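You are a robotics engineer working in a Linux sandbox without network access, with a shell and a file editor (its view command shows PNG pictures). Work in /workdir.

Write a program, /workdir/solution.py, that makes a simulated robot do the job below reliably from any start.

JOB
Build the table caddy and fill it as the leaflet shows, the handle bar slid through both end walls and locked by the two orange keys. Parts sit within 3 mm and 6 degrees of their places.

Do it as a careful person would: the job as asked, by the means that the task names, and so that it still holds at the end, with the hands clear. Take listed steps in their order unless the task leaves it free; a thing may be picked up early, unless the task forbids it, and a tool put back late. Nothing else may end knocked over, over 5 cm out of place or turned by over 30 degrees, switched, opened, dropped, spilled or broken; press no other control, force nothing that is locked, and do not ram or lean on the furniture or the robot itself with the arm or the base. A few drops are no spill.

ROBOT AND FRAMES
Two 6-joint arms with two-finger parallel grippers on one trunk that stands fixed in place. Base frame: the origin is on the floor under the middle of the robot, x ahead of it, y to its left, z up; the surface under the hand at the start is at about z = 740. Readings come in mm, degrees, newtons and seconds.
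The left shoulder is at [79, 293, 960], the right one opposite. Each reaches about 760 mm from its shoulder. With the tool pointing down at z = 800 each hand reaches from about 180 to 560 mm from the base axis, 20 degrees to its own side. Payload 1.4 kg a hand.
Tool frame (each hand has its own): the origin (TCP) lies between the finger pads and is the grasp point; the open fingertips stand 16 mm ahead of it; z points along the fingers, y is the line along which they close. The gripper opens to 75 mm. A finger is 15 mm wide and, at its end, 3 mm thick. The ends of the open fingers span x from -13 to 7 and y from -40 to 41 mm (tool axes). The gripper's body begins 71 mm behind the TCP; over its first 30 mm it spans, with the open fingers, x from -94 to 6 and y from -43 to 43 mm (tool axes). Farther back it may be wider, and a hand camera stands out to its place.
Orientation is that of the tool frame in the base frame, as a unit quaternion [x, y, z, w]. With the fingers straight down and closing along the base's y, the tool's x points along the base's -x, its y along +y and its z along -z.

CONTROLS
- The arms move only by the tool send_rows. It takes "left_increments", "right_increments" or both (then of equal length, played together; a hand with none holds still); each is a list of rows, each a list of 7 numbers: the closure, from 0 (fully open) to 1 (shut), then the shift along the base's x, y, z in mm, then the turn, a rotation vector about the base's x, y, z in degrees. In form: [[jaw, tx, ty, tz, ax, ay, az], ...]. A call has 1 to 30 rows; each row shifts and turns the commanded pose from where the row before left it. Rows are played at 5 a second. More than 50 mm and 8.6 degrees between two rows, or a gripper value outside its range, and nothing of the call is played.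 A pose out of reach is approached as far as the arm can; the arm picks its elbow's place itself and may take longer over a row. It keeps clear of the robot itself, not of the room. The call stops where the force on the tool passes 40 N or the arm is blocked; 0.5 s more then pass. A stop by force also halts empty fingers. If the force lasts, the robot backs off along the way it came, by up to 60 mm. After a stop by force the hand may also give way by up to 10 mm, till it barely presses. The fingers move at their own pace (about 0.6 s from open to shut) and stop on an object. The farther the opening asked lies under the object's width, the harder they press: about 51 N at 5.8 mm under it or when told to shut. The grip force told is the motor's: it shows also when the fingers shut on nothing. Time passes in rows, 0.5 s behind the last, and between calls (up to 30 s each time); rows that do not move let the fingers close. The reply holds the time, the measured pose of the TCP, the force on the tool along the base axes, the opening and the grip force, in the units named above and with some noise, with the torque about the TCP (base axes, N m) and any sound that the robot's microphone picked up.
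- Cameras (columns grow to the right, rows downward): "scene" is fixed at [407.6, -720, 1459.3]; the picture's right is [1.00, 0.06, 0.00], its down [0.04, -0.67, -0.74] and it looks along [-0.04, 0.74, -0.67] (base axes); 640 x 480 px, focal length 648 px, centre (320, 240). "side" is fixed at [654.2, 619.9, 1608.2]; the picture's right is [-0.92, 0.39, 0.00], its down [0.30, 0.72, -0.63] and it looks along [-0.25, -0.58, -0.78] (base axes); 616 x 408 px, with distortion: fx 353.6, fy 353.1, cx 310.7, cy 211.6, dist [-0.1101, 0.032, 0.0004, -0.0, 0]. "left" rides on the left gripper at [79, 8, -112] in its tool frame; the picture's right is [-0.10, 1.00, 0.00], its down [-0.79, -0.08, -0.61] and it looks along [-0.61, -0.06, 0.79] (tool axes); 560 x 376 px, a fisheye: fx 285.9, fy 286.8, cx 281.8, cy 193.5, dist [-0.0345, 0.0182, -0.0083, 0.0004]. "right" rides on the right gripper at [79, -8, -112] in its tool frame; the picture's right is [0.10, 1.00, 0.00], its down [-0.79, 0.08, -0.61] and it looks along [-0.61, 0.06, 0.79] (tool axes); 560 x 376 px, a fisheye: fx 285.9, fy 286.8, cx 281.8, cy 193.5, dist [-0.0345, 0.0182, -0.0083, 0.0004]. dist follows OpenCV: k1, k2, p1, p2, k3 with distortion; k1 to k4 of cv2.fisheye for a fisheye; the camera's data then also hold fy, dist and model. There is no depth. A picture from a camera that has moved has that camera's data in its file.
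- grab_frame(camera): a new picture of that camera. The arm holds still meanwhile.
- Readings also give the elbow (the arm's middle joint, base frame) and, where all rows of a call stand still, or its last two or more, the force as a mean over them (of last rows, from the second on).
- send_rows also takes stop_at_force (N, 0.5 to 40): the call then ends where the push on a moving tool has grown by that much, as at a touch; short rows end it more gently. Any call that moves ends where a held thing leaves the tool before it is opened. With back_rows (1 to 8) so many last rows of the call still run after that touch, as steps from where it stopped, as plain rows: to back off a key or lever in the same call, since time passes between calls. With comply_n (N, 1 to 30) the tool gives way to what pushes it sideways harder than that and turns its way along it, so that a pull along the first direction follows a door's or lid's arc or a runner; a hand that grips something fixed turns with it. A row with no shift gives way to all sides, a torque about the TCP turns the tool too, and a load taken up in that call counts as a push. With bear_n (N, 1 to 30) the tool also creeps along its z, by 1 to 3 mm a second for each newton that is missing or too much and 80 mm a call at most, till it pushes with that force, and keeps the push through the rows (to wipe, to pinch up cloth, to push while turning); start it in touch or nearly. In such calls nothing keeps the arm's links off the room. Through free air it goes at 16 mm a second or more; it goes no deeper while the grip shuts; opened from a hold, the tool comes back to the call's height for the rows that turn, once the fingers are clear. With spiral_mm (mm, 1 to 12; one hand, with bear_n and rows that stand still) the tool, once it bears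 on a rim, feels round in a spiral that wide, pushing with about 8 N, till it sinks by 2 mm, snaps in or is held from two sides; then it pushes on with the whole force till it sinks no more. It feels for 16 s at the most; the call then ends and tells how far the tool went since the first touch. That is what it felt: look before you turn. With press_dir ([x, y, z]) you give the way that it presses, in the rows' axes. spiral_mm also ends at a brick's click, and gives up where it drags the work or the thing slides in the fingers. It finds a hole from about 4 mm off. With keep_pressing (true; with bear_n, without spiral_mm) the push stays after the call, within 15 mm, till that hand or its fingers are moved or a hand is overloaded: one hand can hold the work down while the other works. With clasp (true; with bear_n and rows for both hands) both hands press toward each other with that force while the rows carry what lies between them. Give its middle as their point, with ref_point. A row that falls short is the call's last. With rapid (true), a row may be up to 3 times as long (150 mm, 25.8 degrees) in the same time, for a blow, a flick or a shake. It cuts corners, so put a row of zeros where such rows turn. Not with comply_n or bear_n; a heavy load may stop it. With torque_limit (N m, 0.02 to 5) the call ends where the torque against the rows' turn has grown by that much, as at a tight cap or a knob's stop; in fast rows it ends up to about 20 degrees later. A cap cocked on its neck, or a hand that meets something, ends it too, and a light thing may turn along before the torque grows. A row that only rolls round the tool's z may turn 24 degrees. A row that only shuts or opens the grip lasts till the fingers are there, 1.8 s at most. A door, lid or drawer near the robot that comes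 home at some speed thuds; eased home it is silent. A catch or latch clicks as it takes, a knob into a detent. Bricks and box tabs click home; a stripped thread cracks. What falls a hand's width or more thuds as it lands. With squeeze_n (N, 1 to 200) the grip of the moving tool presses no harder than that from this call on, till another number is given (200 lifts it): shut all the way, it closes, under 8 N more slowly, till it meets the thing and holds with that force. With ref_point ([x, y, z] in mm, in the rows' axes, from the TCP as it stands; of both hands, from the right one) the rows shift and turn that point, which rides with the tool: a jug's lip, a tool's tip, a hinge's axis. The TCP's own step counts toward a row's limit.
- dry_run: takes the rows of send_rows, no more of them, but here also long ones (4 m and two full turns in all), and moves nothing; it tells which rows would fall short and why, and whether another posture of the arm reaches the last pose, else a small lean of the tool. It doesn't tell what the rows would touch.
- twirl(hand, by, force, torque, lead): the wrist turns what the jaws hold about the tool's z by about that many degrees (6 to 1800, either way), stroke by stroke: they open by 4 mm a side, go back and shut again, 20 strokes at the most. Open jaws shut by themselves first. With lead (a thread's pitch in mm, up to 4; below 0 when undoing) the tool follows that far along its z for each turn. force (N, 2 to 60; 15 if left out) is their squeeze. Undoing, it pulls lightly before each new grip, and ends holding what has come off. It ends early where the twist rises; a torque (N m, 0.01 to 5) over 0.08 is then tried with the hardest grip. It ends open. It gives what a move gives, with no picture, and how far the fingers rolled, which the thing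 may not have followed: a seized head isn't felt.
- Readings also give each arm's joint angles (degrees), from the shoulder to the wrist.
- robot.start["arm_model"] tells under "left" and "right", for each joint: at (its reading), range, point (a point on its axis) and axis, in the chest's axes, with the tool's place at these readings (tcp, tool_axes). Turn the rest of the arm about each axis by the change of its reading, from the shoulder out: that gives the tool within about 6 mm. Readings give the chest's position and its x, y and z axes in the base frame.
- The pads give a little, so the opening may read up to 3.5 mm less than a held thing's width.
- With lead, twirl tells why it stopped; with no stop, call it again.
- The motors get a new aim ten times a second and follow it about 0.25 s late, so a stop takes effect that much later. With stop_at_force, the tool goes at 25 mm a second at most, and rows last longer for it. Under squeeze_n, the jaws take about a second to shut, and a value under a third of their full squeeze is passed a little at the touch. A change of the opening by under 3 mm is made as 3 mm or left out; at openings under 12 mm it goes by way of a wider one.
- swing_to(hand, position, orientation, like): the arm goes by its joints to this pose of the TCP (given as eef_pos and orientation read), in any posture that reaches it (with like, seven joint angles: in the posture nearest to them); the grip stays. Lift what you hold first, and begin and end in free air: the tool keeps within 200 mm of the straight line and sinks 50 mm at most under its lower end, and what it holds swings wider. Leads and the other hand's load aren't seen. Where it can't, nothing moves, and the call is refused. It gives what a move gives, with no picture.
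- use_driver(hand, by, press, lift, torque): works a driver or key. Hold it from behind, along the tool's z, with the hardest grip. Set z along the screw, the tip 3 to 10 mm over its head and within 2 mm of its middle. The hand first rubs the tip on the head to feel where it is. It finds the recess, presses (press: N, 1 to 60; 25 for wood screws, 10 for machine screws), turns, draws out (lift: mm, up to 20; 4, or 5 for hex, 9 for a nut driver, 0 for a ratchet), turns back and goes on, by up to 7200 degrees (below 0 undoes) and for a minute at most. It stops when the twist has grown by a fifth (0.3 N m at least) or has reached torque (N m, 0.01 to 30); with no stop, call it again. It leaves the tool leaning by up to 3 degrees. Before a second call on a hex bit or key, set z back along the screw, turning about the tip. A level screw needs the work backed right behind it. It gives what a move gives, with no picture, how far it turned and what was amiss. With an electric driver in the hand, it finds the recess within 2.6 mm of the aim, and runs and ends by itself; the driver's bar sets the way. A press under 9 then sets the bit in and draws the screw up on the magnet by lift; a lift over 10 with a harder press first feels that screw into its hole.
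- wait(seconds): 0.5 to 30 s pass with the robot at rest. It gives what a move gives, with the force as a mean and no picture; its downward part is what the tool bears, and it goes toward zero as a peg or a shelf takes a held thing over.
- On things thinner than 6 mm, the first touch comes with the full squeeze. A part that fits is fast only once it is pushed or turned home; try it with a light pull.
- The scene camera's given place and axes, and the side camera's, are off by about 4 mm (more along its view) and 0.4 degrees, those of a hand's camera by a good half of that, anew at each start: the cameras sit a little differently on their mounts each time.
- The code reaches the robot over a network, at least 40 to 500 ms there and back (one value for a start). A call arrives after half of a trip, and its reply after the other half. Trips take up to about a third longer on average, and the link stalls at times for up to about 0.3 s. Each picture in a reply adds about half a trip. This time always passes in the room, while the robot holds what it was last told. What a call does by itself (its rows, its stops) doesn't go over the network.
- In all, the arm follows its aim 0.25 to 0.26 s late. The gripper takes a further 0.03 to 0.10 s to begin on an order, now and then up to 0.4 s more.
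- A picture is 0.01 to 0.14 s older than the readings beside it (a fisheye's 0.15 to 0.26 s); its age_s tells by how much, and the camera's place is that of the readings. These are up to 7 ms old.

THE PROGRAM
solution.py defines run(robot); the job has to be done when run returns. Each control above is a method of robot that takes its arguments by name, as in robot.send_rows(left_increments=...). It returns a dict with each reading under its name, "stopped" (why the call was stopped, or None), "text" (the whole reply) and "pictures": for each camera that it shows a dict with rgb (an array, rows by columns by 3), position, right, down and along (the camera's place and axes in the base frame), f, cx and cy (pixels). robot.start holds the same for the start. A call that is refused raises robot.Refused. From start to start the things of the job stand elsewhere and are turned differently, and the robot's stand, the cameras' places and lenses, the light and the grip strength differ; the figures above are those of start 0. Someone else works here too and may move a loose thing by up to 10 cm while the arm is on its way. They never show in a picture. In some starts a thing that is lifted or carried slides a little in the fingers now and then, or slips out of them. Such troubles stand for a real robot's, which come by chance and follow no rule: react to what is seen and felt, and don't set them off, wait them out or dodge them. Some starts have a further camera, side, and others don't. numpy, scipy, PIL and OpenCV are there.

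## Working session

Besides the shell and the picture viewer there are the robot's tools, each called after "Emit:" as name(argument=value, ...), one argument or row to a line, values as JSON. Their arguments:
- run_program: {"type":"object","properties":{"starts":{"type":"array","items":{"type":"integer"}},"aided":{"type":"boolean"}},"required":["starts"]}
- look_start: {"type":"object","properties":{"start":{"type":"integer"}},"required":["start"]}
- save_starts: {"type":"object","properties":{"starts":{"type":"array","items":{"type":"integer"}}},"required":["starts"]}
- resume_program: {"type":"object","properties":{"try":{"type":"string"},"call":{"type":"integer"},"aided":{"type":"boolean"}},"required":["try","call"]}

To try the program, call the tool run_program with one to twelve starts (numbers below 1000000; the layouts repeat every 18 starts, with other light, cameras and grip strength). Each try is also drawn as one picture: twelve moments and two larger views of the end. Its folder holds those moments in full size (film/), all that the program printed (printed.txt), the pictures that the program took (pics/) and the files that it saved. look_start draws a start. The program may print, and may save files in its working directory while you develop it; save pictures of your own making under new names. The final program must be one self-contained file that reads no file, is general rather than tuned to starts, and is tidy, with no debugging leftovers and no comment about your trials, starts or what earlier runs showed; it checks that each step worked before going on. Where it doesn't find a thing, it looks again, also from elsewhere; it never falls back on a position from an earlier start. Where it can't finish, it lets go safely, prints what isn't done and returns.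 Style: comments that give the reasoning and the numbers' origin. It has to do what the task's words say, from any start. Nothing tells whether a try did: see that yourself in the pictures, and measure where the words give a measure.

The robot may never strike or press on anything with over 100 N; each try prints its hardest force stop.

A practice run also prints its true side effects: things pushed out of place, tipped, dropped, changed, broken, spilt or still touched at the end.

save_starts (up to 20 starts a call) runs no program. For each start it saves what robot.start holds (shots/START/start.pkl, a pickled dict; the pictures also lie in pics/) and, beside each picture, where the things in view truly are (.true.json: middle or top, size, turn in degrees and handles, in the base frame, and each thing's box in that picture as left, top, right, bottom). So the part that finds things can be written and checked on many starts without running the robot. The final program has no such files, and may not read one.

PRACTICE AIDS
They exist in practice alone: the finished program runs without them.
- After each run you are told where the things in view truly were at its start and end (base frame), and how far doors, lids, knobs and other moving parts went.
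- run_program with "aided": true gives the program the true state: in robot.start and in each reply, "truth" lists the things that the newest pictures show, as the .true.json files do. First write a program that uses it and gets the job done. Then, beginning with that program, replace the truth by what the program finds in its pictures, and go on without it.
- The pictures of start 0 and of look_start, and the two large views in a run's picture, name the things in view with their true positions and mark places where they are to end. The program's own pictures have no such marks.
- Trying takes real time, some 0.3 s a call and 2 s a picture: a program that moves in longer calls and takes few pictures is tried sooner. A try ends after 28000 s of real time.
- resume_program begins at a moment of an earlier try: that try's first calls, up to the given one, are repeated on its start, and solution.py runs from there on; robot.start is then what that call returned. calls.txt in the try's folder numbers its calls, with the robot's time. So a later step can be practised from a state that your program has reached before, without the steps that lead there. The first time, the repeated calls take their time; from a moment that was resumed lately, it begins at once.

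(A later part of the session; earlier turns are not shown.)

```bash
cd /workdir && cat dev/s00_math.py dev/s10_shapes.py
```

```text
import numpy as np
import cv2
from scipy.spatial import ConvexHull
from scipy.spatial.transform import Rotation

# ---------------------------------------------------------------- poses (4 x 4, mm; angles in degrees)

X, Y, Z = np.eye(3)
DOWN = np.diag([-1.0, 1.0, -1.0])   # the tool's axes with the fingers straight down


def turn(vector):
    """Rotation matrix of a rotation vector in radians."""
    angle = np.sqrt(vector[0] ** 2 + vector[1] ** 2 + vector[2] ** 2)
    if angle < 1e-12:
        return np.eye(3)
    x, y, z = vector[0] / angle, vector[1] / angle, vector[2] / angle
    k = np.array([[0, -z, y], [z, 0, -x], [-y, x, 0]])
    return np.eye(3) + np.sin(angle) * k + (1 - np.cos(angle)) * (k @ k)


def rot(axis, degrees):
    return turn(np.radians(degrees) * np.asarray(axis, float))


def rotvec(r):
    """Rotation vector (radians) of a rotation matrix."""
    v = np.array([r[2, 1] - r[1, 2], r[0, 2] - r[2, 0], r[1, 0] - r[0, 1]]) / 2
    sine, cosine = np.sqrt(v @ v), (r[0, 0] + r[1, 1] + r[2, 2] - 1) / 2
    if cosine < -0.99:
        return Rotation.from_matrix(r).as_rotvec()
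    return v if sine < 1e-9 else v * np.arctan2(sine, cosine) / sine


def pose(place=(0, 0, 0), r=None):
    t = np.eye(4)
    t[:3, 3] = place
    if r is not None:
        t[:3, :3] = r
    return t


def level(x, y, z, yaw=0.0):
    return pose((x, y, z), rot(Z, yaw))


def inv(t):
    return pose(-t[:3, :3].T @ t[:3, 3], t[:3, :3].T)


def put(t, points):
    return np.asarray(points, float) @ t[:3, :3].T + t[:3, 3]


def shifted(t, by):
    return pose(t[:3, 3] + by, t[:3, :3])


def yaw_of(t):
    return np.degrees(np.arctan2(t[1, 0], t[0, 0]))


def wrap(degrees, period=360.0):
    return (degrees + period / 2) % period - period / 2


def unit(v):
    return v / (np.linalg.norm(v, axis=-1, keepdims=True) + 1e-12)


def gap(a, b):
    """Shift (mm) and rotation vector (degrees) that lead from pose a to pose b."""
    return b[:3, 3] - a[:3, 3], np.degrees(rotvec(b[:3, :3] @ a[:3, :3].T))


def blend(a, b, share):
    shift, spin = gap(a, b)
    return pose(a[:3, 3] + share * shift, turn(np.radians(share * spin)) @ a[:3, :3])


def nudge(six):
    """The pose that shifts by six[:3] (mm) and turns by six[3:] (degrees)."""
    return pose(six[:3], turn(np.radians(six[3:])))


def twists(t):
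    """Columns: how space moves (shift at the origin, turn) for each of nudge's six numbers at pose t."""
    r, g = t[:3, :3], np.zeros((6, 6))
    g[:3, :3] = r
    g[3:, 3:] = np.radians(r)
    g[:3, 3:] = np.cross(t[:3, 3], g[3:, 3:].T).T
    return g
from s00_math import *

# ---------------------------------------------------------------- the parts' shapes

# Paints. CUT: the dark laser-cut edges; HIDDEN: the robot itself.
NOTHING, GREEN, WOOD, ORANGE, GREY, CUT, RED, YELLOW, BLACK, WHITE, HIDDEN = range(11)


class Shape:
    """What all shapes share: their convex hull, to keep clear of. Axes: the frame they are drawn in."""
    axes, marks = np.eye(4), None

    def wrap_up(self, corners):
        self.corners = np.array(corners, float)
        self.box = np.array([self.corners.min(0), self.corners.max(0)])
        self.faces = np.unique(ConvexHull(self.corners).equations.round(6), axis=0)
        self.slants = self.faces[np.abs(self.faces[:, :3]).max(1) < 0.999]

    def distance(self, points):
        """A close lower bound on each point's distance from the hull; negative inside."""
        beyond = np.maximum(self.box[0] - points, points - self.box[1])
        far = np.linalg.norm(np.maximum(beyond, 0), axis=1) + np.minimum(beyond.max(1), 0)
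        return np.maximum(far, (points @ self.slants[:, :3].T + self.slants[:, 3]).max(1, initial=-np.inf))

    def crossings(self, eye, rays):
        """Which rays pass through the box, and where they enter and leave it along each axis."""
        ends = (self.box[:, None] - eye) / np.where(np.abs(rays) < 1e-9, 1e-9, rays)
        enter, leave = ends.min(0), ends.max(0)
        near = np.flatnonzero((enter.max(1) < leave.min(1)) & (leave.min(1) > 0))
        return near, enter[near], leave[near]


class Plate(Shape):
    """An outline with holes, cut from a sheet that spans low..high along its normal."""

    def __init__(self, loops, low, high, paint, upright=False, bare_below=-1e9, step=3.0):
        self.low, self.high, self.paint, self.bare_below = low, high, paint, bare_below
        self.axes = pose(r=np.c_[X, Z, -Y] if upright else np.eye(3))
        self.loops = []
        for i, loop in enumerate(loops):   # material lies to the left of each side
            loop = np.array(loop, float)
            area = np.sum(loop[:, 0] * np.roll(loop[:, 1], -1) - loop[:, 1] * np.roll(loop[:, 0], -1))
            self.loops.append(loop if (area > 0) == (i == 0) else loop[::-1])
        self.start = np.vstack(self.loops)
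        self.side = np.vstack([np.roll(loop, -1, 0) - loop for loop in self.loops])
        self.wrap_up([(*corner, height) for corner in self.loops[0] for height in (low, high)])
        self.mask = np.zeros(np.int32((self.box[1, 1::-1] - self.box[0, 1::-1]) * 8 + 2), np.uint8)
        cv2.fillPoly(self.mask, [np.int32(np.round((loop - self.box[0, :2]) * 128)) for loop in self.loops], 1, shift=4)
        self.marks = self._edge_marks(step)

    def _edge_marks(self, step):
        """Points along all edges: place, direction, the two faces' normals, the first face's paint."""
        marks = []
        for index, (start, side) in enumerate(zip(self.start, self.side)):
            length = np.linalg.norm(side)
            if length < 4:
                continue
            count = max(2, int(length / step))
            along = np.r_[side / length, 0]
            for share in (1 + (length - 2) * (np.arange(count) + 0.5) / count) / length:
                a, b = start + share * side
                paint = WOOD if b < self.bare_below else self.paint
                for height, sign in ((self.low, -1), (self.high, 1)):
                    marks.append([a, b, height, *along, 0, 0, sign, along[1], -along[0], 0, paint, index])
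        outward = unit(np.c_[self.side[:, 1], -self.side[:, 0]])[:len(self.loops[0])]
        for corner, after, before in zip(self.loops[0], outward, np.roll(outward, 1, 0)):
            if before[0] * after[1] - before[1] * after[0] > 0.05:
                for share in (0.35, 0.65):
                    height = self.low + share * (self.high - self.low)
                    marks.append([*corner, height, 0, 0, 1, *before, 0, *after, 0, CUT, -1])
        return np.array(marks)

    def cast(self, eye, rays):
        """Distance and paint at which each ray (in the plate's axes) meets the plate."""
        far, paint = np.full(len(rays), np.inf), np.zeros(len(rays), int)
        near, enter, leave = self.crossings(eye, rays)
        if len(near) == 0:
            return far, paint
        d, enter, leave = rays[near, :2], enter[:, 2], leave[:, 2]
        spot = eye[:2] + enter[:, None] * d
        cell = np.int32(np.clip(np.round((spot - self.box[0, :2]) * 8), -1, np.array(self.mask.shape[::-1]) - 1))
        on_face = (self.mask[cell[:, 1], cell[:, 0]] > 0) & (cell.min(1) >= 0) & (enter > 0)
        far[near[on_face]] = enter[on_face]
        paint[near[on_face]] = np.where(spot[on_face, 1] < self.bare_below, WOOD, self.paint)
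        near, d, enter, leave = near[~on_face], d[~on_face], enter[~on_face], leave[~on_face]
        offset = self.start - eye[:2]
        det = np.outer(d[:, 0], self.side[:, 1]) - np.outer(d[:, 1], self.side[:, 0])
        det[det == 0] = 1e-12
        t = (offset[:, 0] * self.side[:, 1] - offset[:, 1] * self.side[:, 0]) / det
        share = (np.outer(d[:, 1], offset[:, 0]) - np.outer(d[:, 0], offset[:, 1])) / det
        hit = (share >= 0) & (share <= 1) & (t > np.maximum(enter, 0)[:, None]) & (t < leave[:, None])
        far[near] = np.where(hit, t, np.inf).min(1, initial=np.inf)
        paint[near] = np.where(np.isfinite(far[near]), CUT, NOTHING)
        return far, paint


class Lump(Shape):
    """A convex solid."""

    def __init__(self, corners, paint=HIDDEN):
        self.paint = paint
        self.wrap_up(corners)

    def cast(self, eye, rays):
        far = np.full(len(rays), np.inf)
        near = self.crossings(eye, rays)[0]
        slope = rays[near] @ self.faces[:, :3].T
        t = -(self.faces[:, :3] @ eye + self.faces[:, 3]) / np.where(slope == 0, 1e-12, slope)
        enter, leave = np.where(slope < 0, t, -np.inf).max(1), np.where(slope < 0, np.inf, t).min(1)
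        far[near] = np.where((enter < leave) & (enter > 0), enter, np.inf)
        return far, np.where(np.isfinite(far), self.paint, NOTHING)

    def outline_marks(self, step=3.0):
        """Points along all edges, in Plate's form; they show where one of the edge's two faces is turned away."""
        hull, marks = ConvexHull(self.corners), []
        for i, others in enumerate(hull.neighbors):
            for j in others[others > i]:
                if hull.equations[i, :3] @ hull.equations[j, :3] < 0.9999:
                    a, b = self.corners[np.intersect1d(hull.simplices[i], hull.simplices[j])]
                    count = max(1, round(np.linalg.norm(b - a) / step))
                    marks += [[*(a + (b - a) * (k + 0.5) / count), *unit(b - a), *hull.equations[i, :3], *hull.equations[j, :3],
                               self.paint, -1] for k in range(count)]
        return np.array(marks)


class Bottle(Shape):
    """A stack of convex round pieces, each given by (radius, height) pairs. The second is the cap."""

    def __init__(self, profiles, paint):
        self.profiles, self.paint = profiles, paint
        ring = np.radians(np.arange(0, 360, 15))
        self.pieces = [Lump([(r * np.cos(a), r * np.sin(a), z) for r, z in profile for a in ring], paint) for profile in profiles]
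        self.marks = np.vstack([piece.outline_marks(4.0) for piece in self.pieces])
        self.wrap_up(np.vstack([piece.corners for piece in self.pieces]))

    def cast(self, eye, rays):
        far = np.min([piece.cast(eye, rays)[0] for piece in self.pieces], 0)
        return far, np.where(np.isfinite(far), self.paint, NOTHING)

    def distance(self, points):
        radius, height = np.hypot(points[:, 0], points[:, 1]), points[:, 2]
        beyond = np.array([[radius - max(r for r, _ in profile), np.maximum(profile[0][1] - height, height - profile[-1][1])]
                           for profile in self.profiles])
        return (np.linalg.norm(np.maximum(beyond, 0), axis=1) + np.minimum(beyond.max(1), 0)).min(0)


class Balls(Shape):
    """An arm, as far as it hides things."""

    def __init__(self, centres, radii):
        self.centres, self.radii = centres, radii

    def cast(self, eye, rays):
        along = rays @ (self.centres - eye).T
        inside = self.radii ** 2 - np.sum((self.centres - eye) ** 2, 1) + along ** 2
        enter = along - np.sqrt(np.maximum(inside, 0))
        far = np.where((inside > 0) & (enter > 0), enter, np.inf).min(1)
        return far, np.where(np.isfinite(far), HIDDEN, NOTHING)


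def oblong(x, y, width, height):
    return [(x + i * width / 2, y + j * height / 2) for i, j in ((-1, -1), (1, -1), (1, 1), (-1, 1))]


def rounded(width, height, radius):
    arcs = [(np.array(corner), np.radians(180 + 90 * i + np.array([0, 22.5, 45, 67.5, 90])))
            for i, corner in enumerate(oblong(0, 0, width - 2 * radius, height - 2 * radius))]
    return np.vstack([corner + radius * np.c_[np.cos(a), np.sin(a)] for corner, a in arcs])


def notches(mouth, root):
    """The three chamfered notches along an edge, from -x to +x."""
    half, lead = SLOT / 2, np.sign(root - mouth) * 2.5
    shape = [(-half - 1.5, mouth), (-half, mouth + lead), (-half, root), (half, root), (half, mouth + lead), (half + 1.5, mouth)]
    return [(x + dx, z) for x in (-PITCH, 0, PITCH) for dx, z in shape]


def diamonds(x, z, spread, size):
    return [[(x + i * spread + k * size, z + j * spread + m * size) for k, m in ((1, 0), (0, 1), (-1, 0), (0, -1))]
            for i, j in ((1, 0), (0, 1), (-1, 0), (0, -1))]


def mirrored(half):
    return half + [(-x, z) for x, z in half[::-1]]


# Sizes in mm, measured from close pictures of the parts. Walls have x along them, z up and their
# origin in the middle of the edge that stands on the base.
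PITCH, SLOT = 56.0, 6.4       # between the walls; width of a notch for the 6 mm sheet
BAR_Z, KEY_X = 125.3, 62.8    # the bar's slot over the base; the keys' holes from the bar's middle
TABS = [(x + dx, z) for x in (-28, 28) for dx, z in ((-10, 0), (-10, -7), (-9, -9), (9, -9), (10, -7), (10, 0))]
TABBED = [(-70, 0)] + TABS + [(70, 0), (70, 48)] + notches(48, 23.7)[::-1] + [(-70, 48)]
SIDE_WALL = Plate([TABBED] + diamonds(-28, 24, 7, 4.3) + diamonds(28, 24, 7, 4.3), -3, 3, GREEN, True, -0.01)
DIVIDER = Plate([TABBED], -3, 3, WOOD, True)
CROSS = Plate([[(-70, 0)] + notches(0, 24.3) + [(70, 0), (70, 48), (-70, 48)]], -3, 3, WOOD, True)
END_WALL = Plate([notches(0, 24.3) + mirrored([(70, 0), (70, 56), (20, 133), (12, 138)]), oblong(0, BAR_Z, 16.6, 6.6)]
                 + diamonds(0, 82, 8.5, 5.3), -3, 3, GREEN, True)
BAR = Plate([mirrored([(86, -8), (89, -7), (89, 7), (86, 8)]), oblong(-KEY_X, 0, 6.6, 7.6), oblong(KEY_X, 0, 6.6, 7.6)],
            -3, 3, WOOD)
KEY = Plate([mirrored([(2.5, -17), (3.5, -15), (3.5, 0), (7, 0), (10, 12), (10, 26), (6, 30)])], -3, 3, ORANGE, True, -0.01, 2)
BASE = Plate([rounded(150, 150, 8)] + [oblong(x, y, 20.4, 6.3) for x in (-28, 28) for y in (-PITCH, 0, PITCH)], -12, 0, WOOD)
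LEFT_RACK = Plate([rounded(160, 125, 6)], -18, 0, GREY, step=5)
RIGHT_RACK = Plate([rounded(170, 125, 6)], -18, 0, GREY, step=5)
KEY_BLOCK = Plate([rounded(50, 90, 6)], -24, 0, GREY)
CRADLE = Lump([(x, y, z) for x in (-54, 54) for y in (-19, 19) for z in (-18, -6)])   # under the bar
SHAKER = [[(19, 0), (21, 2.5), (21, 60), (16, 66)], [(17, 66), (17, 75.5), (12, 79.5), (5, 81)]]
SQUEEZER = [[(19, 0), (21, 2.5), (21, 68), (14, 76)], [(15, 76), (15, 84.5), (4, 86)], [(4, 86), (1.5, 102)]]

# The gripper in tool axes. Each finger is a wedge with a gusset toward -x; y counts from its pad.
FINGER = np.array([(8, -1, 17), (8, 4, 17), (-14, -1, 17), (-14, 4, 17), (8, 0, -71), (8, 25, -60), (8, 25, -71),
                   (-92, 0, -71), (-92, 0, -62), (-92, 9, -71)], float)
FINGERS = [Lump(FINGER * (1, side, 1)) for side in (1, -1)]
PALM = Lump([(x, y, z) for x in (-94, 8) for y in (-44, 44) for z in (-64, -105)])
WRIST = Lump([(x, y, z) for x in (-78, -10) for y in (-34, 34) for z in (-105, -210)])
TIP = np.array([(5.5, 0, 15.5), (-5, 0, 15.5), (5.5, 3.1, 15.5), (-5, 3.1, 15.5), (-18.9, 0, 0), (-28, 0, -14), (7, 0, -14), (7, 7.1, -14)])


def fingertip(side):
    """The exact end of a finger. Its own camera sees it, which tells how that camera sits."""
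    tip = Lump(TIP * (1, side, 1), BLACK)
    tip.marks = tip.outline_marks(1.5)
    tip.marks = tip.marks[tip.marks[:, 2] > -12]
    return tip


def hand_bodies(tool, opening):
    return [(PALM, tool), (WRIST, tool)] + [(finger, tool @ pose((0, side * opening / 2, 0))) for finger, side in zip(FINGERS, (1, -1))]


# The same as balls (x, y, z, radius), to plan moves with.
FINGER_BALLS = np.array([(3.5, 1.5, 13.5, 2), (-3.5, 1.5, 13.5, 2), (3.5, 2, 6, 3), (-3.5, 2, 6, 3), (-10, 2, 6, 2.5), (3, 3, -3, 4),
                         (-7, 3, -3, 4), (-17, 2, -3, 3), (2, 4, -15, 6), (-11, 3, -15, 5), (-25, 2, -15, 4), (0, 7, -30, 9),
                         (-17, 4, -30, 6), (-34, 2, -30, 5), (-2, 12, -50, 13), (-28, 4, -48, 8), (-52, 3, -48, 6), (-68, 4, -60, 8),
                         (-86, 4, -65, 8)])
BODY_BALLS = np.array([(x, y, -84, 18) for x in (-82, -57, -32, -6) for y in (-32, 0, 32)]
                      + [(-44, 0, -120, 37), (88, 0, -120, 22), (55, 0, -126, 13), (20, 0, -132, 13)], float)


def hand_balls(opening):
    finger = FINGER_BALLS + (0, opening / 2, 0, 0)
    return np.vstack([finger, finger * (1, -1, 1, 1), BODY_BALLS])


def skin(shape, step=16.0):
    """Small balls all over a carried part."""
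    if isinstance(shape, Bottle):
        return np.array([(x, y, z, 10) for x, y in oblong(0, 0, 16, 16) for z in (9, 28, 47, 64)])
    loop = shape.loops[0][ConvexHull(shape.loops[0]).vertices]
    rim = np.vstack([np.linspace(a, b, int(np.ceil(np.linalg.norm(b - a) / step)), endpoint=False)
                     for a, b in zip(loop, np.roll(loop, -1, 0))])
    rim = np.vstack([rim, (rim[::2] + rim.mean(0)) / 2])
    half = (shape.high - shape.low) / 2
    rim = rim - half * unit(rim - rim.mean(0))
    return np.c_[put(shape.axes, np.c_[rim, np.full(len(rim), shape.low + half)]), np.full(len(rim), half)]
```

```bash
cd /workdir && cat dev/s20_view.py dev/s30_chain.py
```

```text
from s10_shapes import *

# ---------------------------------------------------------------- pictures and edges

TABLE = 740.0
# Which blend of red, green and blue falls across an edge: greenness, yellowness, brightness. The first
# two are nil for both the cut edges and the table, so a thin strip of cut edge doesn't mislead them.
SIGNS = np.float32([(-1, 1, 0), (1, 0, -1), (1 / 3, 1 / 3, 1 / 3)])


def soft(value, none, full):
    return np.clip((value - none) / (full - none), 0, 1)


class View:
    """One picture with its lens, and how well each pixel matches each paint."""

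    def __init__(self, picture):
        self.told = pose(picture["position"], Rotation.from_matrix(
            np.c_[picture["right"], picture["down"], picture["along"]]).as_matrix())
        self.pose = self.told
        self.focal = np.array([picture["f"], picture.get("fy", picture["f"])], float)
        self.centre = np.array([picture["cx"], picture["cy"]], float)
        self.dist = np.r_[picture.get("dist", []), np.zeros(5)][:5]
        self.fisheye = picture.get("model") == "fisheye"
        self.raw = np.asarray(picture["rgb"])[..., :3].astype(np.float32)
        self.size = np.array(self.raw.shape[1::-1])
        self.fitted, self.shown = [], {}
        self.judge_colours()

    def pixels(self, points):
        p = (np.asarray(points, float) - self.pose[:3, 3]) @ self.pose[:3, :3]
        k = self.dist
        if self.fisheye:
            radius = np.hypot(p[..., 0], p[..., 1]) + 1e-9
            angle = np.arctan2(radius, p[..., 2])
            a2 = np.minimum(angle, 1.3) ** 2
            flat = p[..., :2] * (angle * (1 + a2 * (k[0] + a2 * (k[1] + a2 * (k[2] + a2 * k[3])))) / radius)[..., None]
        else:
            flat = p[..., :2] / np.maximum(p[..., 2:], 1e-3)
            r2 = np.minimum(np.sum(flat ** 2, -1, keepdims=True), 1.5)
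            flat = flat * (1 + r2 * (k[0] + r2 * (k[1] + r2 * k[4])))
        return flat * self.focal + self.centre

    def rays(self, pixels):
        flat = (np.asarray(pixels, float) - self.centre) / self.focal
        seen = np.linalg.norm(flat, axis=-1, keepdims=True) + 1e-9
        a, k = seen, self.dist
        for _ in range(5):
            a2 = a * a
            a = seen / (1 + a2 * (k[0] + a2 * (k[1] + a2 * ((k[2] + a2 * k[3]) if self.fisheye else k[4]))))
        angle = a if self.fisheye else np.arctan(a)
        return np.concatenate([flat / seen * np.sin(angle), np.cos(angle)], -1) @ self.pose[:3, :3].T

    def inside(self, pixels, margin=4):
        # a fisheye's picture ends in a circle of about 300 px
        return (np.all((pixels > margin) & (pixels < self.size - 1 - margin), -1)
                & (np.linalg.norm(pixels - self.centre, axis=-1) < (290 if self.fisheye else 1e4)))

    def table_colour(self):
        """The brightest and bluest third of what lies where the table should be: wood and floor are yellower."""
        spots = self.pixels(np.stack(np.meshgrid(np.arange(290, 640, 5.0), np.arange(-450, 450, 5.0), TABLE), -1).reshape(-1, 3))
        spots = np.int32(spots[self.inside(spots)])
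        colours = (self.raw[spots[:, 1], spots[:, 0]] if len(spots) > 100 else self.raw[::4, ::4].reshape(-1, 3)) + 1
        pale = colours.min(1)
        return np.median(colours[pale >= np.percentile(pale, 70)], 0)

    def judge_colours(self):
        self.image = self.raw / np.float32(self.table_colour())
        red, green, blue = cv2.split(cv2.GaussianBlur(self.image, (0, 0), 0.6) + 0.02)
        self.warm, self.cool, self.bright = warm, cool, bright = np.log(red / green), np.log(blue / green), green
        neutral = soft(np.abs(warm), 0.25, 0.15) * soft(np.abs(cool), 0.25, 0.15)
        self.match = np.zeros((HIDDEN + 1,) + green.shape, np.float32)
        self.match[GREEN] = soft(warm, -0.1, -0.3)
        self.match[WOOD] = soft(cool, -0.2, -0.35) * soft(warm, -0.05, 0.05) * soft(warm, 0.5, 0.35) * soft(bright, 0.1, 0.18)
        self.match[ORANGE] = soft(cool, -0.3, -0.5) * soft(warm, 0.3, 0.45) * soft(bright, 0.06, 0.12)
        self.match[GREY] = neutral * soft(bright, 0.12, 0.2) * soft(bright, 0.75, 0.6)
        self.match[CUT] = soft(bright, 0.36, 0.24) * soft(warm, -0.2, -0.05)
        self.match[RED] = soft(warm, 0.5, 0.8) * soft(cool, -0.45, -0.3)
        self.match[YELLOW] = soft(cool, -0.6, -0.9) * soft(warm, 0.55, 0.4) * soft(warm, -0.1, 0.0)
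        self.match[BLACK] = neutral * soft(bright, 0.55, 0.42)
        self.match[WHITE] = neutral * soft(bright, 0.3, 0.45)

    def prepare_search(self, robot):
        """Mark what the robot's bodies leave in sight, and how clearly each pixel lies on an edge, and of which direction."""
        grid = np.stack(np.meshgrid(*(np.arange(1.5, size, 4) for size in self.size)), -1)
        clear = np.isinf(self.cast(robot, self.rays(grid.reshape(-1, 2)))[0]).reshape(grid.shape[:2]) & self.inside(grid, 1)
        self.clear = cv2.resize(cv2.erode(np.uint8(clear), np.ones((3, 3))), tuple(self.size.tolist()), interpolation=cv2.INTER_NEAREST)[None]
        smooth = cv2.GaussianBlur(self.image, (0, 0), 1.0)
        dx, dy = (cv2.Sobel(smooth, cv2.CV_32F, *order) / 8 for order in ((1, 0), (0, 1)))
        power = np.mean(dx * dx + dy * dy, 2)
        power += 6 * np.percentile(power[self.clear[0] > 0], 25) + 0.002 ** 2   # an edge has to stand out of the grain
        self.grain = np.array([cv2.GaussianBlur(np.mean(part, 2) / power, (0, 0), 0.8) for part in (dx * dx - dy * dy, 2 * dx * dy)])

    def sees(self, pixels):
        return self.lookup(self.clear, 0, pixels) * self.inside(pixels, 1)

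    def edge_evidence(self, points, along):
        """From -1 to 1: whether an edge runs through each point in that direction; and whether the point is in sight."""
        at = self.pixels(points)
        u, v = np.moveaxis(unit(self.pixels(points + along) - at), -1, 0)
        return self.lookup(self.grain, 0, at) * (v * v - u * u) - self.lookup(self.grain, 1, at) * 2 * u * v, self.sees(at)

    def lookup(self, maps, which, pixels):
        cell = np.int32(np.clip(pixels + 0.5, 0, self.size - 1))
        return maps[which, cell[..., 1], cell[..., 0]]

    def cast(self, bodies, rays):
        """Distance and paint of the nearest body along each ray."""
        far, paint = np.full(len(rays), np.inf), np.zeros(len(rays), int)
        for shape, place in bodies:
            back = inv(place @ shape.axes)
            distance, colour = shape.cast(put(back, self.pose[:3, 3]), rays @ back[:3, :3].T)
            nearer = distance < far
            far[nearer], paint[nearer] = distance[nearer], colour[nearer]
        return far, paint

    def edges(self, bodies, count=None):
        """The edge points of the first `count` bodies that should show: body, place, direction, paint, sign."""
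        eye, found = self.pose[:3, 3], [np.zeros((0, 11))]
        for index, (shape, place) in enumerate(bodies[:count]):
            if shape.marks is None:
                continue
            frame, marks = place @ shape.axes, shape.marks
            sight = unit(put(inv(frame), eye) - marks[:, :3])
            face, flank = np.sum(sight * marks[:, 6:9], 1), np.sum(sight * marks[:, 9:12], 1)
            outline = marks[:, 13] < 0
            shown = np.where(outline, face * flank < 0, (face > 0) | (flank > 0))
            paint = np.where(outline | (face > 0), marks[:, 12], CUT)
            # a step from the edge onto the face that shows
            inward = -np.where((face > 0)[:, None], marks[:, 9:12], marks[:, 6:9])
            found.append(np.c_[np.full(len(marks), index), put(frame, marks[:, :3]), marks[:, 3:6] @ frame[:3, :3].T,
                               inward @ frame[:3, :3].T, paint][shown])
        found = np.vstack(found)
        found = found[self.inside(self.pixels(found[:, 1:4]))]
        points = found[:, 1:4]
        at = self.pixels(points)
        along = self.pixels(points + found[:, 4:7]) - at
        normal = unit(np.c_[along[:, 1], -along[:, 0]])
        normal *= -np.sign(np.sum(normal * (self.pixels(points + 0.1 * found[:, 7:10]) - at), 1))[:, None]
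        probes = at + np.array([-0.4, -1.8, 0.6, 1.8])[:, None, None] * normal
        far, paints = (a.reshape(4, -1) for a in self.cast(bodies, self.rays(probes.reshape(-1, 2))))
        paint, distance = found[:, 10].astype(int), np.linalg.norm(points - eye, axis=1)
        clear = ((np.abs(far[0] - distance) < np.where(paint > CUT, 12, 6)) & (paints[0] == paint) & (paints[1] == paint)
                 & (far[2] > distance - 3) & (np.linalg.norm(along, axis=1) > 0.25)
                 & np.all((paints[2:] != paint) & (paints[2:] != HIDDEN), 0))
        sign = np.select([paint == GREEN, (paint == WOOD) | (paint == ORANGE), paint > CUT], [0, 1, -1], 2)
        sense = np.where((paint == CUT) | ((paint == GREY) & (paints[3] == NOTHING)), -1.0, 1.0)
        clear &= (sign < 2) | ((paints[2] == paints[3]) & (np.isin(paints[3], (NOTHING, CUT)) | ((paints[3] == WOOD) & (paint == CUT))))
        return dict(body=found[clear, 0].astype(int), point=points[clear], at=at[clear], normal=normal[clear],
                    paint=paint[clear], sign=sign[clear], sense=sense[clear])

    def across(self, image, at, normal, steps):
        """Colours along a line across each edge; three lines side by side, against the grain of the picture."""
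        line = np.float32(at[:, None] + steps[:, None] * normal[:, None])
        sideways = np.float32(np.c_[normal[:, 1], -normal[:, 0]])[:, None]
        return line, sum(cv2.remap(image, line + side * sideways, None, cv2.INTER_LINEAR, borderMode=cv2.BORDER_REPLICATE)
                         for side in (-0.8, 0, 0.8)) / 3

    def seek(self, edges, reach):
        """Search across each edge, `reach` px either way: the offset found and its trust (0..1)."""
        at, normal, paint = edges["at"], edges["normal"], edges["paint"][:, None]
        steps = np.arange(-np.ceil(reach) - 2, np.ceil(reach) + 2.1, 0.5)
        line, colour = self.across(self.image, at, normal, steps)
        change = (colour[:, 2:-6] + colour[:, 3:-5] - colour[:, 5:-3] - colour[:, 6:-2]) / 2
        fall = np.where(edges["sign"][:, None] < 0, np.linalg.norm(change, axis=2) / 1.7,   # any change at a bottle's outline
                        np.sum(change * (SIGNS[edges["sign"]] * edges["sense"][:, None])[:, None], 2))
        match = self.lookup(self.match, paint, line)
        inner = np.maximum(match[:, 1:-7], match[:, :-8])
        outer = np.minimum(match[:, 7:-1], match[:, 8:]) * (paint != WHITE)
        trust = inner * (1 - 0.8 * outer) * soft(fall, 0.008, 0.04)
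        trust[:, 1:-1] *= (fall[:, 1:-1] >= fall[:, :-2]) & (fall[:, 1:-1] > fall[:, 2:])
        trust[:, [0, -1]] = 0
        steps = steps[4:-4]
        best = np.clip(np.argmax(trust * np.sqrt(np.abs(fall)) * np.exp(-(steps / reach) ** 2), 1), 1, len(steps) - 2)
        rows = np.arange(len(at))
        before, peak, after = fall[rows, best - 1], fall[rows, best], fall[rows, best + 1]
        offset = steps[best] + 0.25 * np.clip((after - before) / np.maximum(2 * peak - before - after, 1e-6), -1, 1)
        offset += self.halfway(at + offset[:, None] * normal, normal, np.isin(edges["sign"], (0, 1))) * (paint[:, 0] != WHITE)
        return offset, trust[rows, best] * self.inside(at + offset[:, None] * normal, 2)

    def halfway(self, at, normal, coloured):
        """Where the light is half the inner colour: a lens blurs linear light, which makes bright things look larger."""
        light = self.across(self.image ** 2, at, normal, np.arange(-2.5, 2.6, 0.5))[1]
        inner, outer = light[:, :2].mean(1), light[:, -2:].mean(1)
        share = np.sum(inner * outer, 1) / (np.sum(outer ** 2, 1) + 0.1 * np.sum(inner ** 2, 1) + 1e-9)
        key = inner - np.where(coloured, share, 1)[:, None] * outer
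        part = np.sum((light[:, 2:-2] - outer[:, None]) * key[:, None], 2) / (np.sum((inner - outer) * key, 1)[:, None] + 1e-9)
        return np.clip((np.clip(part, 0, 1).sum(1) - 3.5) * 0.5, -0.8, 0.8)

    def slopes(self, points):
        """How far each point moves in the picture (px) for a twist of its body: points x 2 x 6."""
        at = self.pixels(points)
        push = np.stack([self.pixels(points + 0.1 * axis) - at for axis in (X, Y, Z)], 2) / 0.1
        return np.concatenate([push, np.cross(points[:, None], push)], 2)

    def hunt(self, edges, moves, spread, rng):
        """Random search, narrowing step by step, for where most edges have their paint inside and not outside.

        moves: the points' shifts in the picture (points x 2 x causes) for one sigma of each cause; spread: their size in px."""
        pick = np.unique(np.int32(np.linspace(0, len(moves) - 1, 140)))
        at, out, paint = np.float32(edges["at"][pick]), np.float32(edges["normal"][pick]), edges["paint"][pick]
        moves = np.float32(moves[pick].reshape(-1, moves.shape[2]).T)
        # the steps shrink most along the causes that move the picture most
        power, ways = np.linalg.eigh(moves @ moves.T / len(pick))
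        size = np.sqrt(np.maximum(power, 1e-9))
        tries, width = 1.3 * rng.standard_normal((int(np.clip(150 * spread, 400, 3000)), len(moves))), spread
        while True:
            spots = at + (np.float32(tries) @ moves).reshape(len(tries), -1, 2)
            score = -0.004 * np.sum(tries ** 2, 1)
            for probe in (1.5, np.clip(width / 3, 2.5, 7)):
                score += np.mean(self.lookup(self.match, paint, spots - probe * out)
                                 * (1 - self.lookup(self.match, paint, spots + probe * out)), 1) / 2
            best = tries[np.argsort(-score)[:20]]
            if width < 1.5:
                return best[0]
            width /= 1.8
            steps = rng.standard_normal((500, len(moves))) * np.minimum(0.45 * width / size, 0.5) @ ways.T
            tries = np.vstack([best, best[np.int32(20 * rng.random(500) ** 2)] + steps])
from s25_find import *

# ---------------------------------------------------------------- the arms' geometry

JOINTS = [0, 1, 3, 4, 5, 6]   # the third of the seven readings belongs to no joint


class Chain:
    """An arm as a turning plane with three pitch joints, a side joint and a roll; solved in closed form.

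    Its six angles (degrees) are: the plane's azimuth; the upper arm's pitch from straight up; the
    elbow's bend; the wrist's bend; the lean out of the plane; the roll about the tool's z."""

    def __init__(self, model, chest):
        point, axis = np.array(model["point"])[JOINTS] + chest, np.array(model["axis"])[JOINTS]
        tool = pose(np.array(model["tcp"]) + chest, Rotation.from_matrix(np.array(model["tool_axes"]).T).as_matrix())
        wrist = point[5] + axis[5] * ((point[4] - point[5]) @ axis[5])   # where the last two axes meet
        self.root = np.r_[point[0, :2], point[1, 2]]
        self.offset = np.linalg.norm(point[1] - self.root)
        self.links = np.linalg.norm([point[2] - point[1], point[3] - point[2], wrist - point[3]], axis=1)
        self.wrist = put(inv(tool), wrist)
        now = self.solve(tool)
        self.signs = np.sign(np.sum(axis * self.place(now)[2], 1))
        self.zero = now - self.signs * np.array(model["at"])[JOINTS]
        self.limits = np.sort(self.zero[:, None] + self.signs[:, None] * np.array(model["range"])[JOINTS], 1)
        self.limits[2, 0] = 6   # the elbow is to stay short of straight

    def read(self, tool, angles):
        """The angles that best fit both the pose reading (good to 0.1 mm and 0.1 degrees) and the joints' readings."""
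        direct = self.zero + self.signs * np.array(angles)[JOINTS]
        now = self.place(direct)[0]
        slopes = np.linalg.solve(twists(pose(now[:3, 3])), self.twists(direct))
        return direct + np.linalg.solve(slopes.T @ slopes + 1.5 * np.eye(6), slopes.T @ np.concatenate(gap(now, tool)))

    def margin(self, q):
        """Degrees that each joint has left to its nearer limit."""
        return np.minimum(q - self.limits[:, 0], self.limits[:, 1] - q)

    def place(self, q):
        """Tool poses, and a point and the axis of each joint, for one or many sets of angles."""
        q = np.radians(q)[..., None]
        out = np.cos(q[..., 0, :]) * X + np.sin(q[..., 0, :]) * Y
        across = np.cos(q[..., 0, :]) * Y - np.sin(q[..., 0, :]) * X
        points, pitch = [self.root + 0 * out, self.root + self.offset * out], 0
        for i in range(3):
            pitch = pitch + q[..., 1 + i, :]
            ahead = np.sin(pitch) * out + np.cos(pitch) * Z
            points.append(points[-1] + self.links[i] * ahead)
        x0 = np.cos(pitch) * out - np.sin(pitch) * Z
        z = np.cos(q[..., 4, :]) * ahead - np.sin(q[..., 4, :]) * across
        y0 = np.cos(q[..., 4, :]) * across + np.sin(q[..., 4, :]) * ahead
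        cosine, sine = np.cos(q[..., 5, :]), np.sin(q[..., 5, :])
        tool = np.zeros(out.shape[:-1] + (4, 4))
        tool[..., :3, :3] = np.stack([cosine * x0 + sine * y0, cosine * y0 - sine * x0, z], -1)
        tool[..., :3, 3], tool[..., 3, 3] = points[-1] - tool[..., :3, :3] @ self.wrist, 1
        return tool, np.stack(points + points[-1:], -2), np.stack([Z + 0 * out, across, across, across, x0, z], -2)

    def solve(self, tool):
        """Angles for one or many tool poses. Past full reach the elbow's bend comes out negative."""
        wrist = tool[..., :3, 3] + tool[..., :3, :3] @ self.wrist - self.root
        azimuth = np.arctan2(wrist[..., 1], wrist[..., 0])
        cosine, sine = np.cos(azimuth)[..., None], np.sin(azimuth)[..., None]
        out, across, z = cosine * X + sine * Y, cosine * Y - sine * X, tool[..., :3, 2]
        pitch = np.pi - np.arctan2(np.sum(z * out, -1), -z[..., 2])
        lean = -np.arcsin(np.clip(np.sum(z * across, -1), -1, 1))
        x0 = np.cos(pitch)[..., None] * out - np.sin(pitch)[..., None] * Z
        roll = np.arctan2(-np.sum(x0 * tool[..., :3, 1], -1), np.sum(x0 * tool[..., :3, 0], -1))
        a, b, c = self.links
        far = np.hypot(wrist[..., 0], wrist[..., 1]) - self.offset - c * np.sin(pitch)
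        high = wrist[..., 2] - c * np.cos(pitch)
        bend = (far ** 2 + high ** 2 - a * a - b * b) / (2 * a * b)
        elbow = np.arccos(np.clip(bend, -1, 1))
        shoulder = np.arctan2(far, high) - np.arctan2(b * np.sin(elbow), a + b * np.cos(elbow))
        return np.degrees(np.stack([azimuth, shoulder, elbow - np.maximum(bend - 1, 0), pitch - shoulder - elbow, lean, roll], -1))

    def twists(self, q):
        """Columns: how the hand moves for one degree of each joint."""
        _, points, axes = self.place(q)
        return np.radians(np.vstack([np.cross(points, axes).T, axes.T]))

    def loads(self, q):
        """Torque (N m) of the arm's own weight on each joint; the masses (kg) are estimates."""
        tool, points, axes = self.place(q)
        hand = tool[..., :3, 3] + tool[..., :3, :3] @ np.array([-44.0, 0, -130])
        masses = [(1.2, points[..., 1:3, :].mean(-2), 1), (1.0, points[..., 2:4, :].mean(-2), 2), (0.4, points[..., 3, :], 3), (0.9, hand, 5)]
        lever = np.cross(Z, axes)
        return sum(-9.8e-3 * mass * np.sum((at[..., None, :] - points) * lever, -1) * (np.arange(6) <= last) for mass, at, last in masses)


def read_pose(reply, side):
    return pose(reply[side + "_eef_pos"], Rotation.from_quat(reply[side + "_orientation"]).as_matrix())
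```

```bash
cd /workdir && cat dev/s40_belief.py dev/s50_hand.py
```

```text
from s30_chain import *

# ---------------------------------------------------------------- what is believed about the scene

EXACT = np.zeros(6)
SEEN = 0.3   # a thing counts as seen if this share of its edges is found


def flat(mm, degrees):
    """Doubt about something that stands on a level surface."""
    return np.array([mm, mm, 0, 0, 0, degrees], float)


def free(mm, degrees):
    return np.array([mm] * 3 + [degrees] * 3, float)


class Frame:
    """A pose relative to a parent frame (or to the room), with six uncertain numbers of its own."""

    def __init__(self, belief, name="", shape=None):
        self.belief, self.name, self.shape = belief, name, shape
        self.slot = belief.extend(np.zeros(6), EXACT)
        self.parent, self.anchor = None, None

    def attach(self, parent, local, doubt):
        self.parent, self.anchor = parent, local
        self.belief.renew(self.slot, 0, doubt)
        return self

    def spot(self, place, doubt, camera, height):
        """Put the frame where a camera sees it stand: if that camera is off, so is the frame, along the rays that meet `height`."""
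        belief, slopes, point = self.belief, camera.slopes(), np.r_[place[:2, 3], height]
        self.attach(None, place, doubt)
        ray, moves = point - camera.pose()[:3, 3], slopes[:3] + np.cross(slopes[3:].T, point).T
        follows = np.zeros((6, len(belief.x)))
        follows[:2], follows[5] = (place[:3, :3].T @ (moves - np.outer(ray / ray[2], moves[2])))[:2], np.degrees(slopes[5]) * (doubt[5] > 0)
        belief.cov[self.slot] += follows @ belief.cov
        belief.cov[:, self.slot] += belief.cov @ follows.T

    def loosen(self, doubt, about=None):
        """Add doubt, along the frame's own axes or those of another pose."""
        spread = np.diag(doubt) if about is None else np.linalg.solve(twists(self.pose()), twists(about)) * doubt
        self.belief.cov[self.slot, self.slot] += spread @ spread.T

    def known(self):
        return self.anchor is not None and (self.parent is None or self.parent.known())

    def local(self):
        return self.anchor @ nudge(self.belief.x[self.slot])

    def pose(self):
        return self.local() if self.parent is None else self.parent.pose() @ self.local()

    def slopes(self):
        """The frame's twist for each number of the belief."""
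        slopes = np.zeros((6, len(self.belief.x))) if self.parent is None else self.parent.slopes()
        slopes[:, self.slot] += twists(self.pose())
        return slopes

    def doubt(self, other=None):
        """Sigmas of the pose along its own axes, relative to another frame."""
        slopes = np.linalg.solve(twists(self.pose()), self.slopes() - (0 if other is None else other.slopes()))
        return np.sqrt(np.maximum(np.diag(slopes @ self.belief.cov @ slopes.T), 0))


class Belief:
    """A Kalman filter over the arms' errors, the cameras' mounts and the poses of all things."""

    def __init__(self):
        self.x, self.cov = np.zeros(0), np.zeros((0, 0))
        self.rng = np.random.default_rng(0)

    def extend(self, mean, doubt):
        slot = slice(len(self.x), len(self.x) + len(mean))
        self.x, self.cov = np.r_[self.x, mean], np.pad(self.cov, (0, len(mean)))
        self.renew(slot, mean, doubt)
        return slot

    def renew(self, slot, mean, doubt):
        self.x[slot], self.cov[slot], self.cov[:, slot] = mean, 0, 0
        self.cov[slot, slot] = np.diag(np.square(doubt))

    def relate(self, things, camera):
        """Each thing's motion against the camera, along its own axes, for each number of the belief."""
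        seen_from = camera.slopes()
        return np.vstack([np.linalg.solve(twists(thing.pose()), thing.slopes() - seen_from) for thing in things])

    def outline(self, view, camera, things, others):
        """The things' edge points, with how they move in the picture when each thing moves along its axes."""
        view.pose = camera.pose()
        places = [thing.pose() for thing in things]
        edges = view.edges([(thing.shape, place) for thing, place in zip(things, places)] + others(things), len(things))
        slopes, moves = view.slopes(edges["point"]), np.zeros((len(edges["at"]), 2, 6 * len(things)))
        for i, place in enumerate(places):
            rows = edges["body"] == i
            moves[rows, :, 6 * i:6 * i + 6] = slopes[rows] @ twists(place)
        return edges, moves

    def fit(self, view, camera, things, others):
        """Update from one picture, the best known things first. Gives each visible thing's share of edges found.

        others(things) lists all other bodies that may hide something."""
        support = {}
        while True:
            things = [thing for thing in things if thing not in support]
            if not things:
                return support
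            edges, moves = self.outline(view, camera, things, others)
            visible = [i for i in range(len(things)) if np.sum(edges["body"] == i) >= 8]
            if not visible:
                return support
            relation = self.relate(things, camera)
            cov = relation @ self.cov @ relation.T

            def spreads(cov):
                blur = np.sqrt(np.maximum(np.sum(moves @ cov * moves, (1, 2)), 0))
                return {i: np.mean(blur[edges["body"] == i]) for i in visible}

            spread = spreads(cov)
            leader = min(visible, key=lambda i: (spread[i] + 1) / np.sum(edges["body"] == i) ** 0.25)
            own = slice(6 * leader, 6 * leader + 6)
            left = spreads(cov - cov[:, own] @ np.linalg.solve(cov[own, own] + 1e-6 * np.eye(6), cov[own]))
            batch = [things[i] for i in visible if left[i] < 2.0]   # all that is fixed once the leader is
            support.update(self.settle(view, camera, batch, others))

    def settle(self, view, camera, things, others):
        """Fit things that move together. If the picture doesn't bear the fit out, the belief stays as it was."""
        start, count = self.x.copy(), 6 * len(things)
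        edges, moves = self.outline(view, camera, things, others)
        relation = self.relate(things, camera)
        cov = relation @ self.cov @ relation.T
        spread = np.mean(np.sqrt(np.maximum(np.sum(moves @ cov * moves, (1, 2)), 0)))
        if spread > 2 and np.any(edges["paint"] != WHITE):
            power, ways = np.linalg.eigh(cov)
            keep = power > 1e-3
            causes = view.hunt(edges, moves @ (ways[:, keep] * np.sqrt(power[keep])), spread, self.rng)
            self.x = start + self.cov @ relation.T @ (ways[:, keep] / np.sqrt(power[keep])) @ causes
        for reach in (6, 3.5, 2.2, 2) if spread > 1 else (3.5, 2):
            edges, moves = self.outline(view, camera, things, others)
            if len(moves) == 0:
                self.x = start
                view.shown.update(dict.fromkeys(things, 0))
                return dict.fromkeys(things, 0.0)
            offset, trust = view.seek(edges, reach)
            # Besides the poses, each kind of edge may look a little fat or thin, and each shape is a little off its drawing.
            slopes = np.c_[np.sum(moves * edges["normal"][:, :, None], 1), edges["sign"][:, None] == np.arange(-1, 3)]
            relation = np.vstack([self.relate(things, camera), np.zeros((4, len(start)))])
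            cov = relation @ self.cov @ relation.T + np.diag(np.r_[np.tile(free(0.06, 0.05), len(things)), [0.4, 0.2, 0.2, 0.2]] ** 2)
            prior, step = np.linalg.inv(cov), np.zeros(count + 4)
            moved = relation @ (self.x - start)
            for width in (0.45 * reach, 0.3 * reach, 0.25 * reach, 0.25 * reach):
                weight = trust / (1 + ((offset - slopes @ step) / width) ** 2) / 0.55 ** 2
                after = np.linalg.inv(slopes.T @ (slopes * weight[:, None]) + prior)
                step = after @ (slopes.T @ (weight * offset) - prior @ moved)
            gain = self.cov @ relation.T @ prior
            self.x = start + gain @ (moved + step)
        found = (trust > 0.3) & (np.abs(offset - slopes @ step) < 0.8)
        view.shown.update({thing: max(np.sum(edges["body"] == i), 8) for i, thing in enumerate(things)})
        support = {thing: np.sum(found[edges["body"] == i]) / view.shown[thing] for i, thing in enumerate(things)}
        view.fitted.append(dict(edges, found=found, trust=trust, miss=offset - slopes @ step))
        missing = [thing for thing in things if support[thing] < SEEN]
        if missing:
            self.x = start
            rest = [thing for thing in things if thing not in missing]
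            support.update(self.settle(view, camera, rest, others) if rest else {})
        else:
            self.cov = self.cov - gain @ (cov - after) @ gain.T
            self.cov = (self.cov + self.cov.T) / 2
        view.pose = camera.pose()
        return support


class Linkage:
    """Where an arm's tool truly is: the readings' angles are off by a few degrees, and the wrist sags."""

    def __init__(self, belief, chain):
        self.belief, self.chain, self.q, self.memo = belief, chain, None, None
        self.root = Frame(belief).attach(None, pose(chain.root), free(12, 0.7))
        self.offsets = belief.extend(np.zeros(6), np.full(6, 2.8))
        self.sag = belief.extend([0, 0.06, 0, 1, 1, 0], [0, 0.15, 0.4, 0.5, 0.5, 0])   # degrees per N m
        self.play = belief.extend(np.zeros(6), EXACT)

    def known(self):
        return True

    def read(self, q):
        """Take new readings. The gears' play is open again in each joint that moved, and the rest drifts a little."""
        moved = np.full(6, 90.0) if self.q is None else np.abs(q - self.q)
        self.q, self.memo, belief, keep = q, None, self.belief, np.exp(-moved / 0.5)
        belief.x[self.play] *= keep
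        belief.cov[self.play] *= keep[:, None]
        belief.cov[:, self.play] *= keep
        belief.cov[self.play, self.play] += np.diag((1 - keep ** 2) * np.array([0.1, 0.06, 0.08, 0.1, 0.15, 0.15]) ** 2)
        belief.cov[self.offsets, self.offsets] += np.eye(6) * 0.01 ** 2 * moved.max() / 10

    def errors(self, q):
        x = self.belief.x
        return x[self.offsets] + x[self.sag] * self.chain.loads(q) + x[self.play]

    def footing(self):
        return self.root.pose() @ pose(-self.chain.root)

    def place(self, q):
        """As Chain.place, but as things truly are at these readings."""
        footing = self.footing()
        tool, points, axes = self.chain.place(q + self.errors(q))
        return footing @ tool, put(footing, points), axes @ footing[:3, :3].T

    def pose(self):
        if self.memo is None or not np.array_equal(self.memo[0], self.belief.x):
            self.memo = self.belief.x.copy(), self.place(self.q)[0]
        return self.memo[1]

    def solve(self, tool):
        """The readings at which the tool truly stands at these poses."""
        true = self.chain.solve(inv(self.footing()) @ tool)
        return true - self.errors(true - self.belief.x[self.offsets])

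    def slopes(self):
        footing, slopes = self.footing(), self.root.slopes()
        joints = twists(footing) @ np.diag([1, 1, 1, *np.degrees([1, 1, 1])]) @ self.chain.twists(self.q + self.errors(self.q))
        slopes[:, self.offsets], slopes[:, self.play], slopes[:, self.sag] = joints, joints, joints * self.chain.loads(self.q)
        return slopes
from s40_belief import *

# ---------------------------------------------------------------- moving an arm

WIDE = 75.0   # the gripper's full opening
# Friction holds each joint still until its aim is about this many degrees ahead.
STICTION = np.array([0.05, 0.2, 0.08, 0.38, 0.38, 0.48])


class Trouble(Exception):
    """A step can't go on as planned."""


class Hand:
    """One arm with its gripper and camera. Poses are true ones; q are angles as the robot reads them."""

    def __init__(self, robot, belief, side):
        start = robot.start
        self.robot, self.side = robot, side
        self.chain = Chain(start["arm_model"][side], start["chest position"])
        self.arm, self.tool = Linkage(belief, self.chain), Frame(belief)
        self.aim, self.closure, self.load = read_pose(start, side), 0.0, None
        self.bias, self.stiction = np.zeros(6), STICTION.copy()
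        self.lens = View(start["pictures"][side])
        self.camera = Frame(belief).attach(self.tool, inv(self.aim) @ self.lens.told, free(2.5, 0.3))
        self.tips = [Frame(belief, "fingertip", fingertip(sign)) for sign in (1, -1)]
        self.read(start)

    def read(self, reply):
        self.q = self.chain.read(read_pose(reply, self.side), reply[self.side + "_joint angles"])
        self.opening = reply[self.side + "_gripper_width"]
        self.arm.read(self.q)
        self.tool.attach(self.arm, np.eye(4), free(0.12, 0.06))   # the readings' noise

    def pose(self):
        return self.tool.pose()

    def solve(self, tools):
        return self.arm.solve(np.asarray(tools) @ inv(self.tool.local()))

    def holds(self, part):
        """The pads give, so the opening reads up to 3.5 mm less than the part's width."""
        return -4.5 < self.opening - part.width < 1.5

    def balls(self, q, extra):
        """Centres and radii of balls that cover the arm: `extra` (in tool axes) first, then eleven for the links."""
        tool, joint, axis = self.arm.place(np.atleast_2d(q))
        fixed = np.einsum("nij,bj->nbi", tool[:, :3, :3], extra[:, :3]) + tool[:, None, :3, 3]
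        upper, fore = joint[:, 2] - joint[:, 1], joint[:, 3] - joint[:, 2]
        back = unit(np.cross(fore, axis[:, 2]))   # the forearm's housing lies to this side of its axis
        links = [(joint[:, 4], 42), (joint[:, 4] - 52 * axis[:, 4], 44), (joint[:, 3], 44)]
        links += [(joint[:, 2] + share * fore + 50 * (1 - share) * back, 42) for share in (0.75, 0.5, 0.25)]
        links += [(joint[:, 2] + 20 * back, 66)] + [(joint[:, 1] + share * upper, 40) for share in (0.75, 0.5, 0.25, 0)]
        return np.concatenate([fixed, np.stack([at for at, _ in links], 1)], 1), np.r_[extra[:, 3], [r for _, r in links]]

    def send(self, aims, **options):
        """Play commanded poses, one a row. True if all of them ran."""
        for first in range(0, len(aims), 30):
            rows, aim = [], self.aim
            for goal in aims[first:first + 30]:   # the robot rounds each row to a tenth, so the rest goes into the next one
                shift, spin = np.round(gap(aim, goal), 1)
                aim = pose(aim[:3, 3] + shift, turn(np.radians(spin)) @ aim[:3, :3])
                rows.append([round(self.closure, 2), *shift.tolist(), *spin.tolist()])
            reply = self.robot.send_rows(**{self.side + "_increments": rows}, **options)
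            self.read(reply)
            ran = not reply["stopped"] and not any("out of reach" in key for key in reply)
            self.aim = aim if ran else read_pose(reply, self.side)   # the robot goes on from where it got to
            if self.load is not None and not self.holds(self.load):
                raise Trouble(f"the {self.load.name} slipped out of the fingers")
            if not ran:
                return False
        return True

    def follow(self, path, rest=1, pressed=False, **options):
        """Go through these angles, one set a row, each joint's aim leading by its friction."""
        way, aims = np.clip((self.chain.solve(self.aim) - self.q - self.bias) / self.stiction, -1, 1), []
        for before, q in zip([self.q] + list(path), path):
            way = np.clip(way + (q - before) / 0.12, -1, 1)
            aims.append(q + way * self.stiction + self.bias)
        poses = [self.aim]
        for aim in self.chain.place(np.array(aims + aims[-1:] * rest))[0]:   # no row may be longer than 50 mm or 8.6 degrees
            last, (shift, spin) = poses[-1], gap(poses[-1], aim)
            count = int(max(np.linalg.norm(shift) / 48, np.linalg.norm(spin) / 8.3)) + 1
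            poses += [blend(last, aim, (i + 1) / count) for i in range(count)]
        ran = self.send(poses[1:], **options)
        miss = path[-1] - self.q
        self.trail(way, miss, pressed, ran)
        if ran and not pressed:   # what is still missing in free air is friction, or a load's weight
            self.stiction = np.clip(self.stiction + 0.08 * way * np.clip(miss, -0.5, 0.5), 0.03, 3 * STICTION + 0.2)
            self.bias = np.clip(self.bias + 0.2 * np.clip(miss, -0.6, 0.6), -1.2, 1.2)
        return ran

    def trace(self, tools, **options):
        path = self.solve(tools)
        if np.any(self.chain.margin(path) < [0, 0, -5, 0, 0, 0]):
            raise Trouble(f"the {self.side} hand can't reach")
        return self.follow(path, **options)

    def glide(self, goal, pace=8.0, **options):
        """A straight line at `pace` mm a row, slower at its end."""
        now = self.pose()
        shift, spin = gap(now, goal)
        count = int(max(np.linalg.norm(shift) / pace, np.linalg.norm(spin) / (pace / 3)) * 1.3) + 1
        shares = np.sin(np.pi / 2 * np.arange(1, count + 1) / count)
        return self.trace([blend(now, goal, share) for share in shares], **options)

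    def arrive(self, goal, within=1.0, pace=8.0):
        """Go straight to a pose in free air and correct what friction left over."""
        for attempt in range(3):
            shift, spin = gap(self.pose(), goal)
            if np.linalg.norm(shift) < within and np.linalg.norm(spin) < 0.5 * within:
                return
            # after a correction friction never leaves so much
            if (attempt > 1 and np.linalg.norm(shift) > 4) or not self.glide(goal, pace):
                raise Trouble(f"the {self.side} hand ran into something")

    def travel(self, corners):
        """Follow straight lines in joint space, slowing down at each corner."""
        path = []
        for a, b in zip([self.q] + corners, corners):
            tools = self.chain.place(np.linspace(a, b, 9))[0]
            steps = np.array([[np.linalg.norm(part) for part in gap(p, n)] for p, n in zip(tools, tools[1:])])
            rows = max(8 * np.max(steps / (32, 7)), np.abs(b - a).max() / 7)   # 160 mm and 35 degrees a second
            speed = np.minimum(1, (np.minimum(np.arange(int(rows) + 3), np.arange(int(rows) + 3)[::-1]) + 1) / 3)
            path += list(a + (b - a) * (np.cumsum(speed) / speed.sum())[:, None])
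        if not self.follow(path):
            raise Trouble(f"the {self.side} hand was stopped on its way")

    def relax(self):
        """Stop pushing: aim at where the arm is."""
        self.send([self.chain.place(self.q)[0]] * 2)

    def open(self, width):
        self.closure = 1 - width / WIDE
        self.send([self.aim] * 2)

    def shut(self, force=200):
        self.closure = 1.0
        self.send([self.aim] * 4, squeeze_n=force)
```

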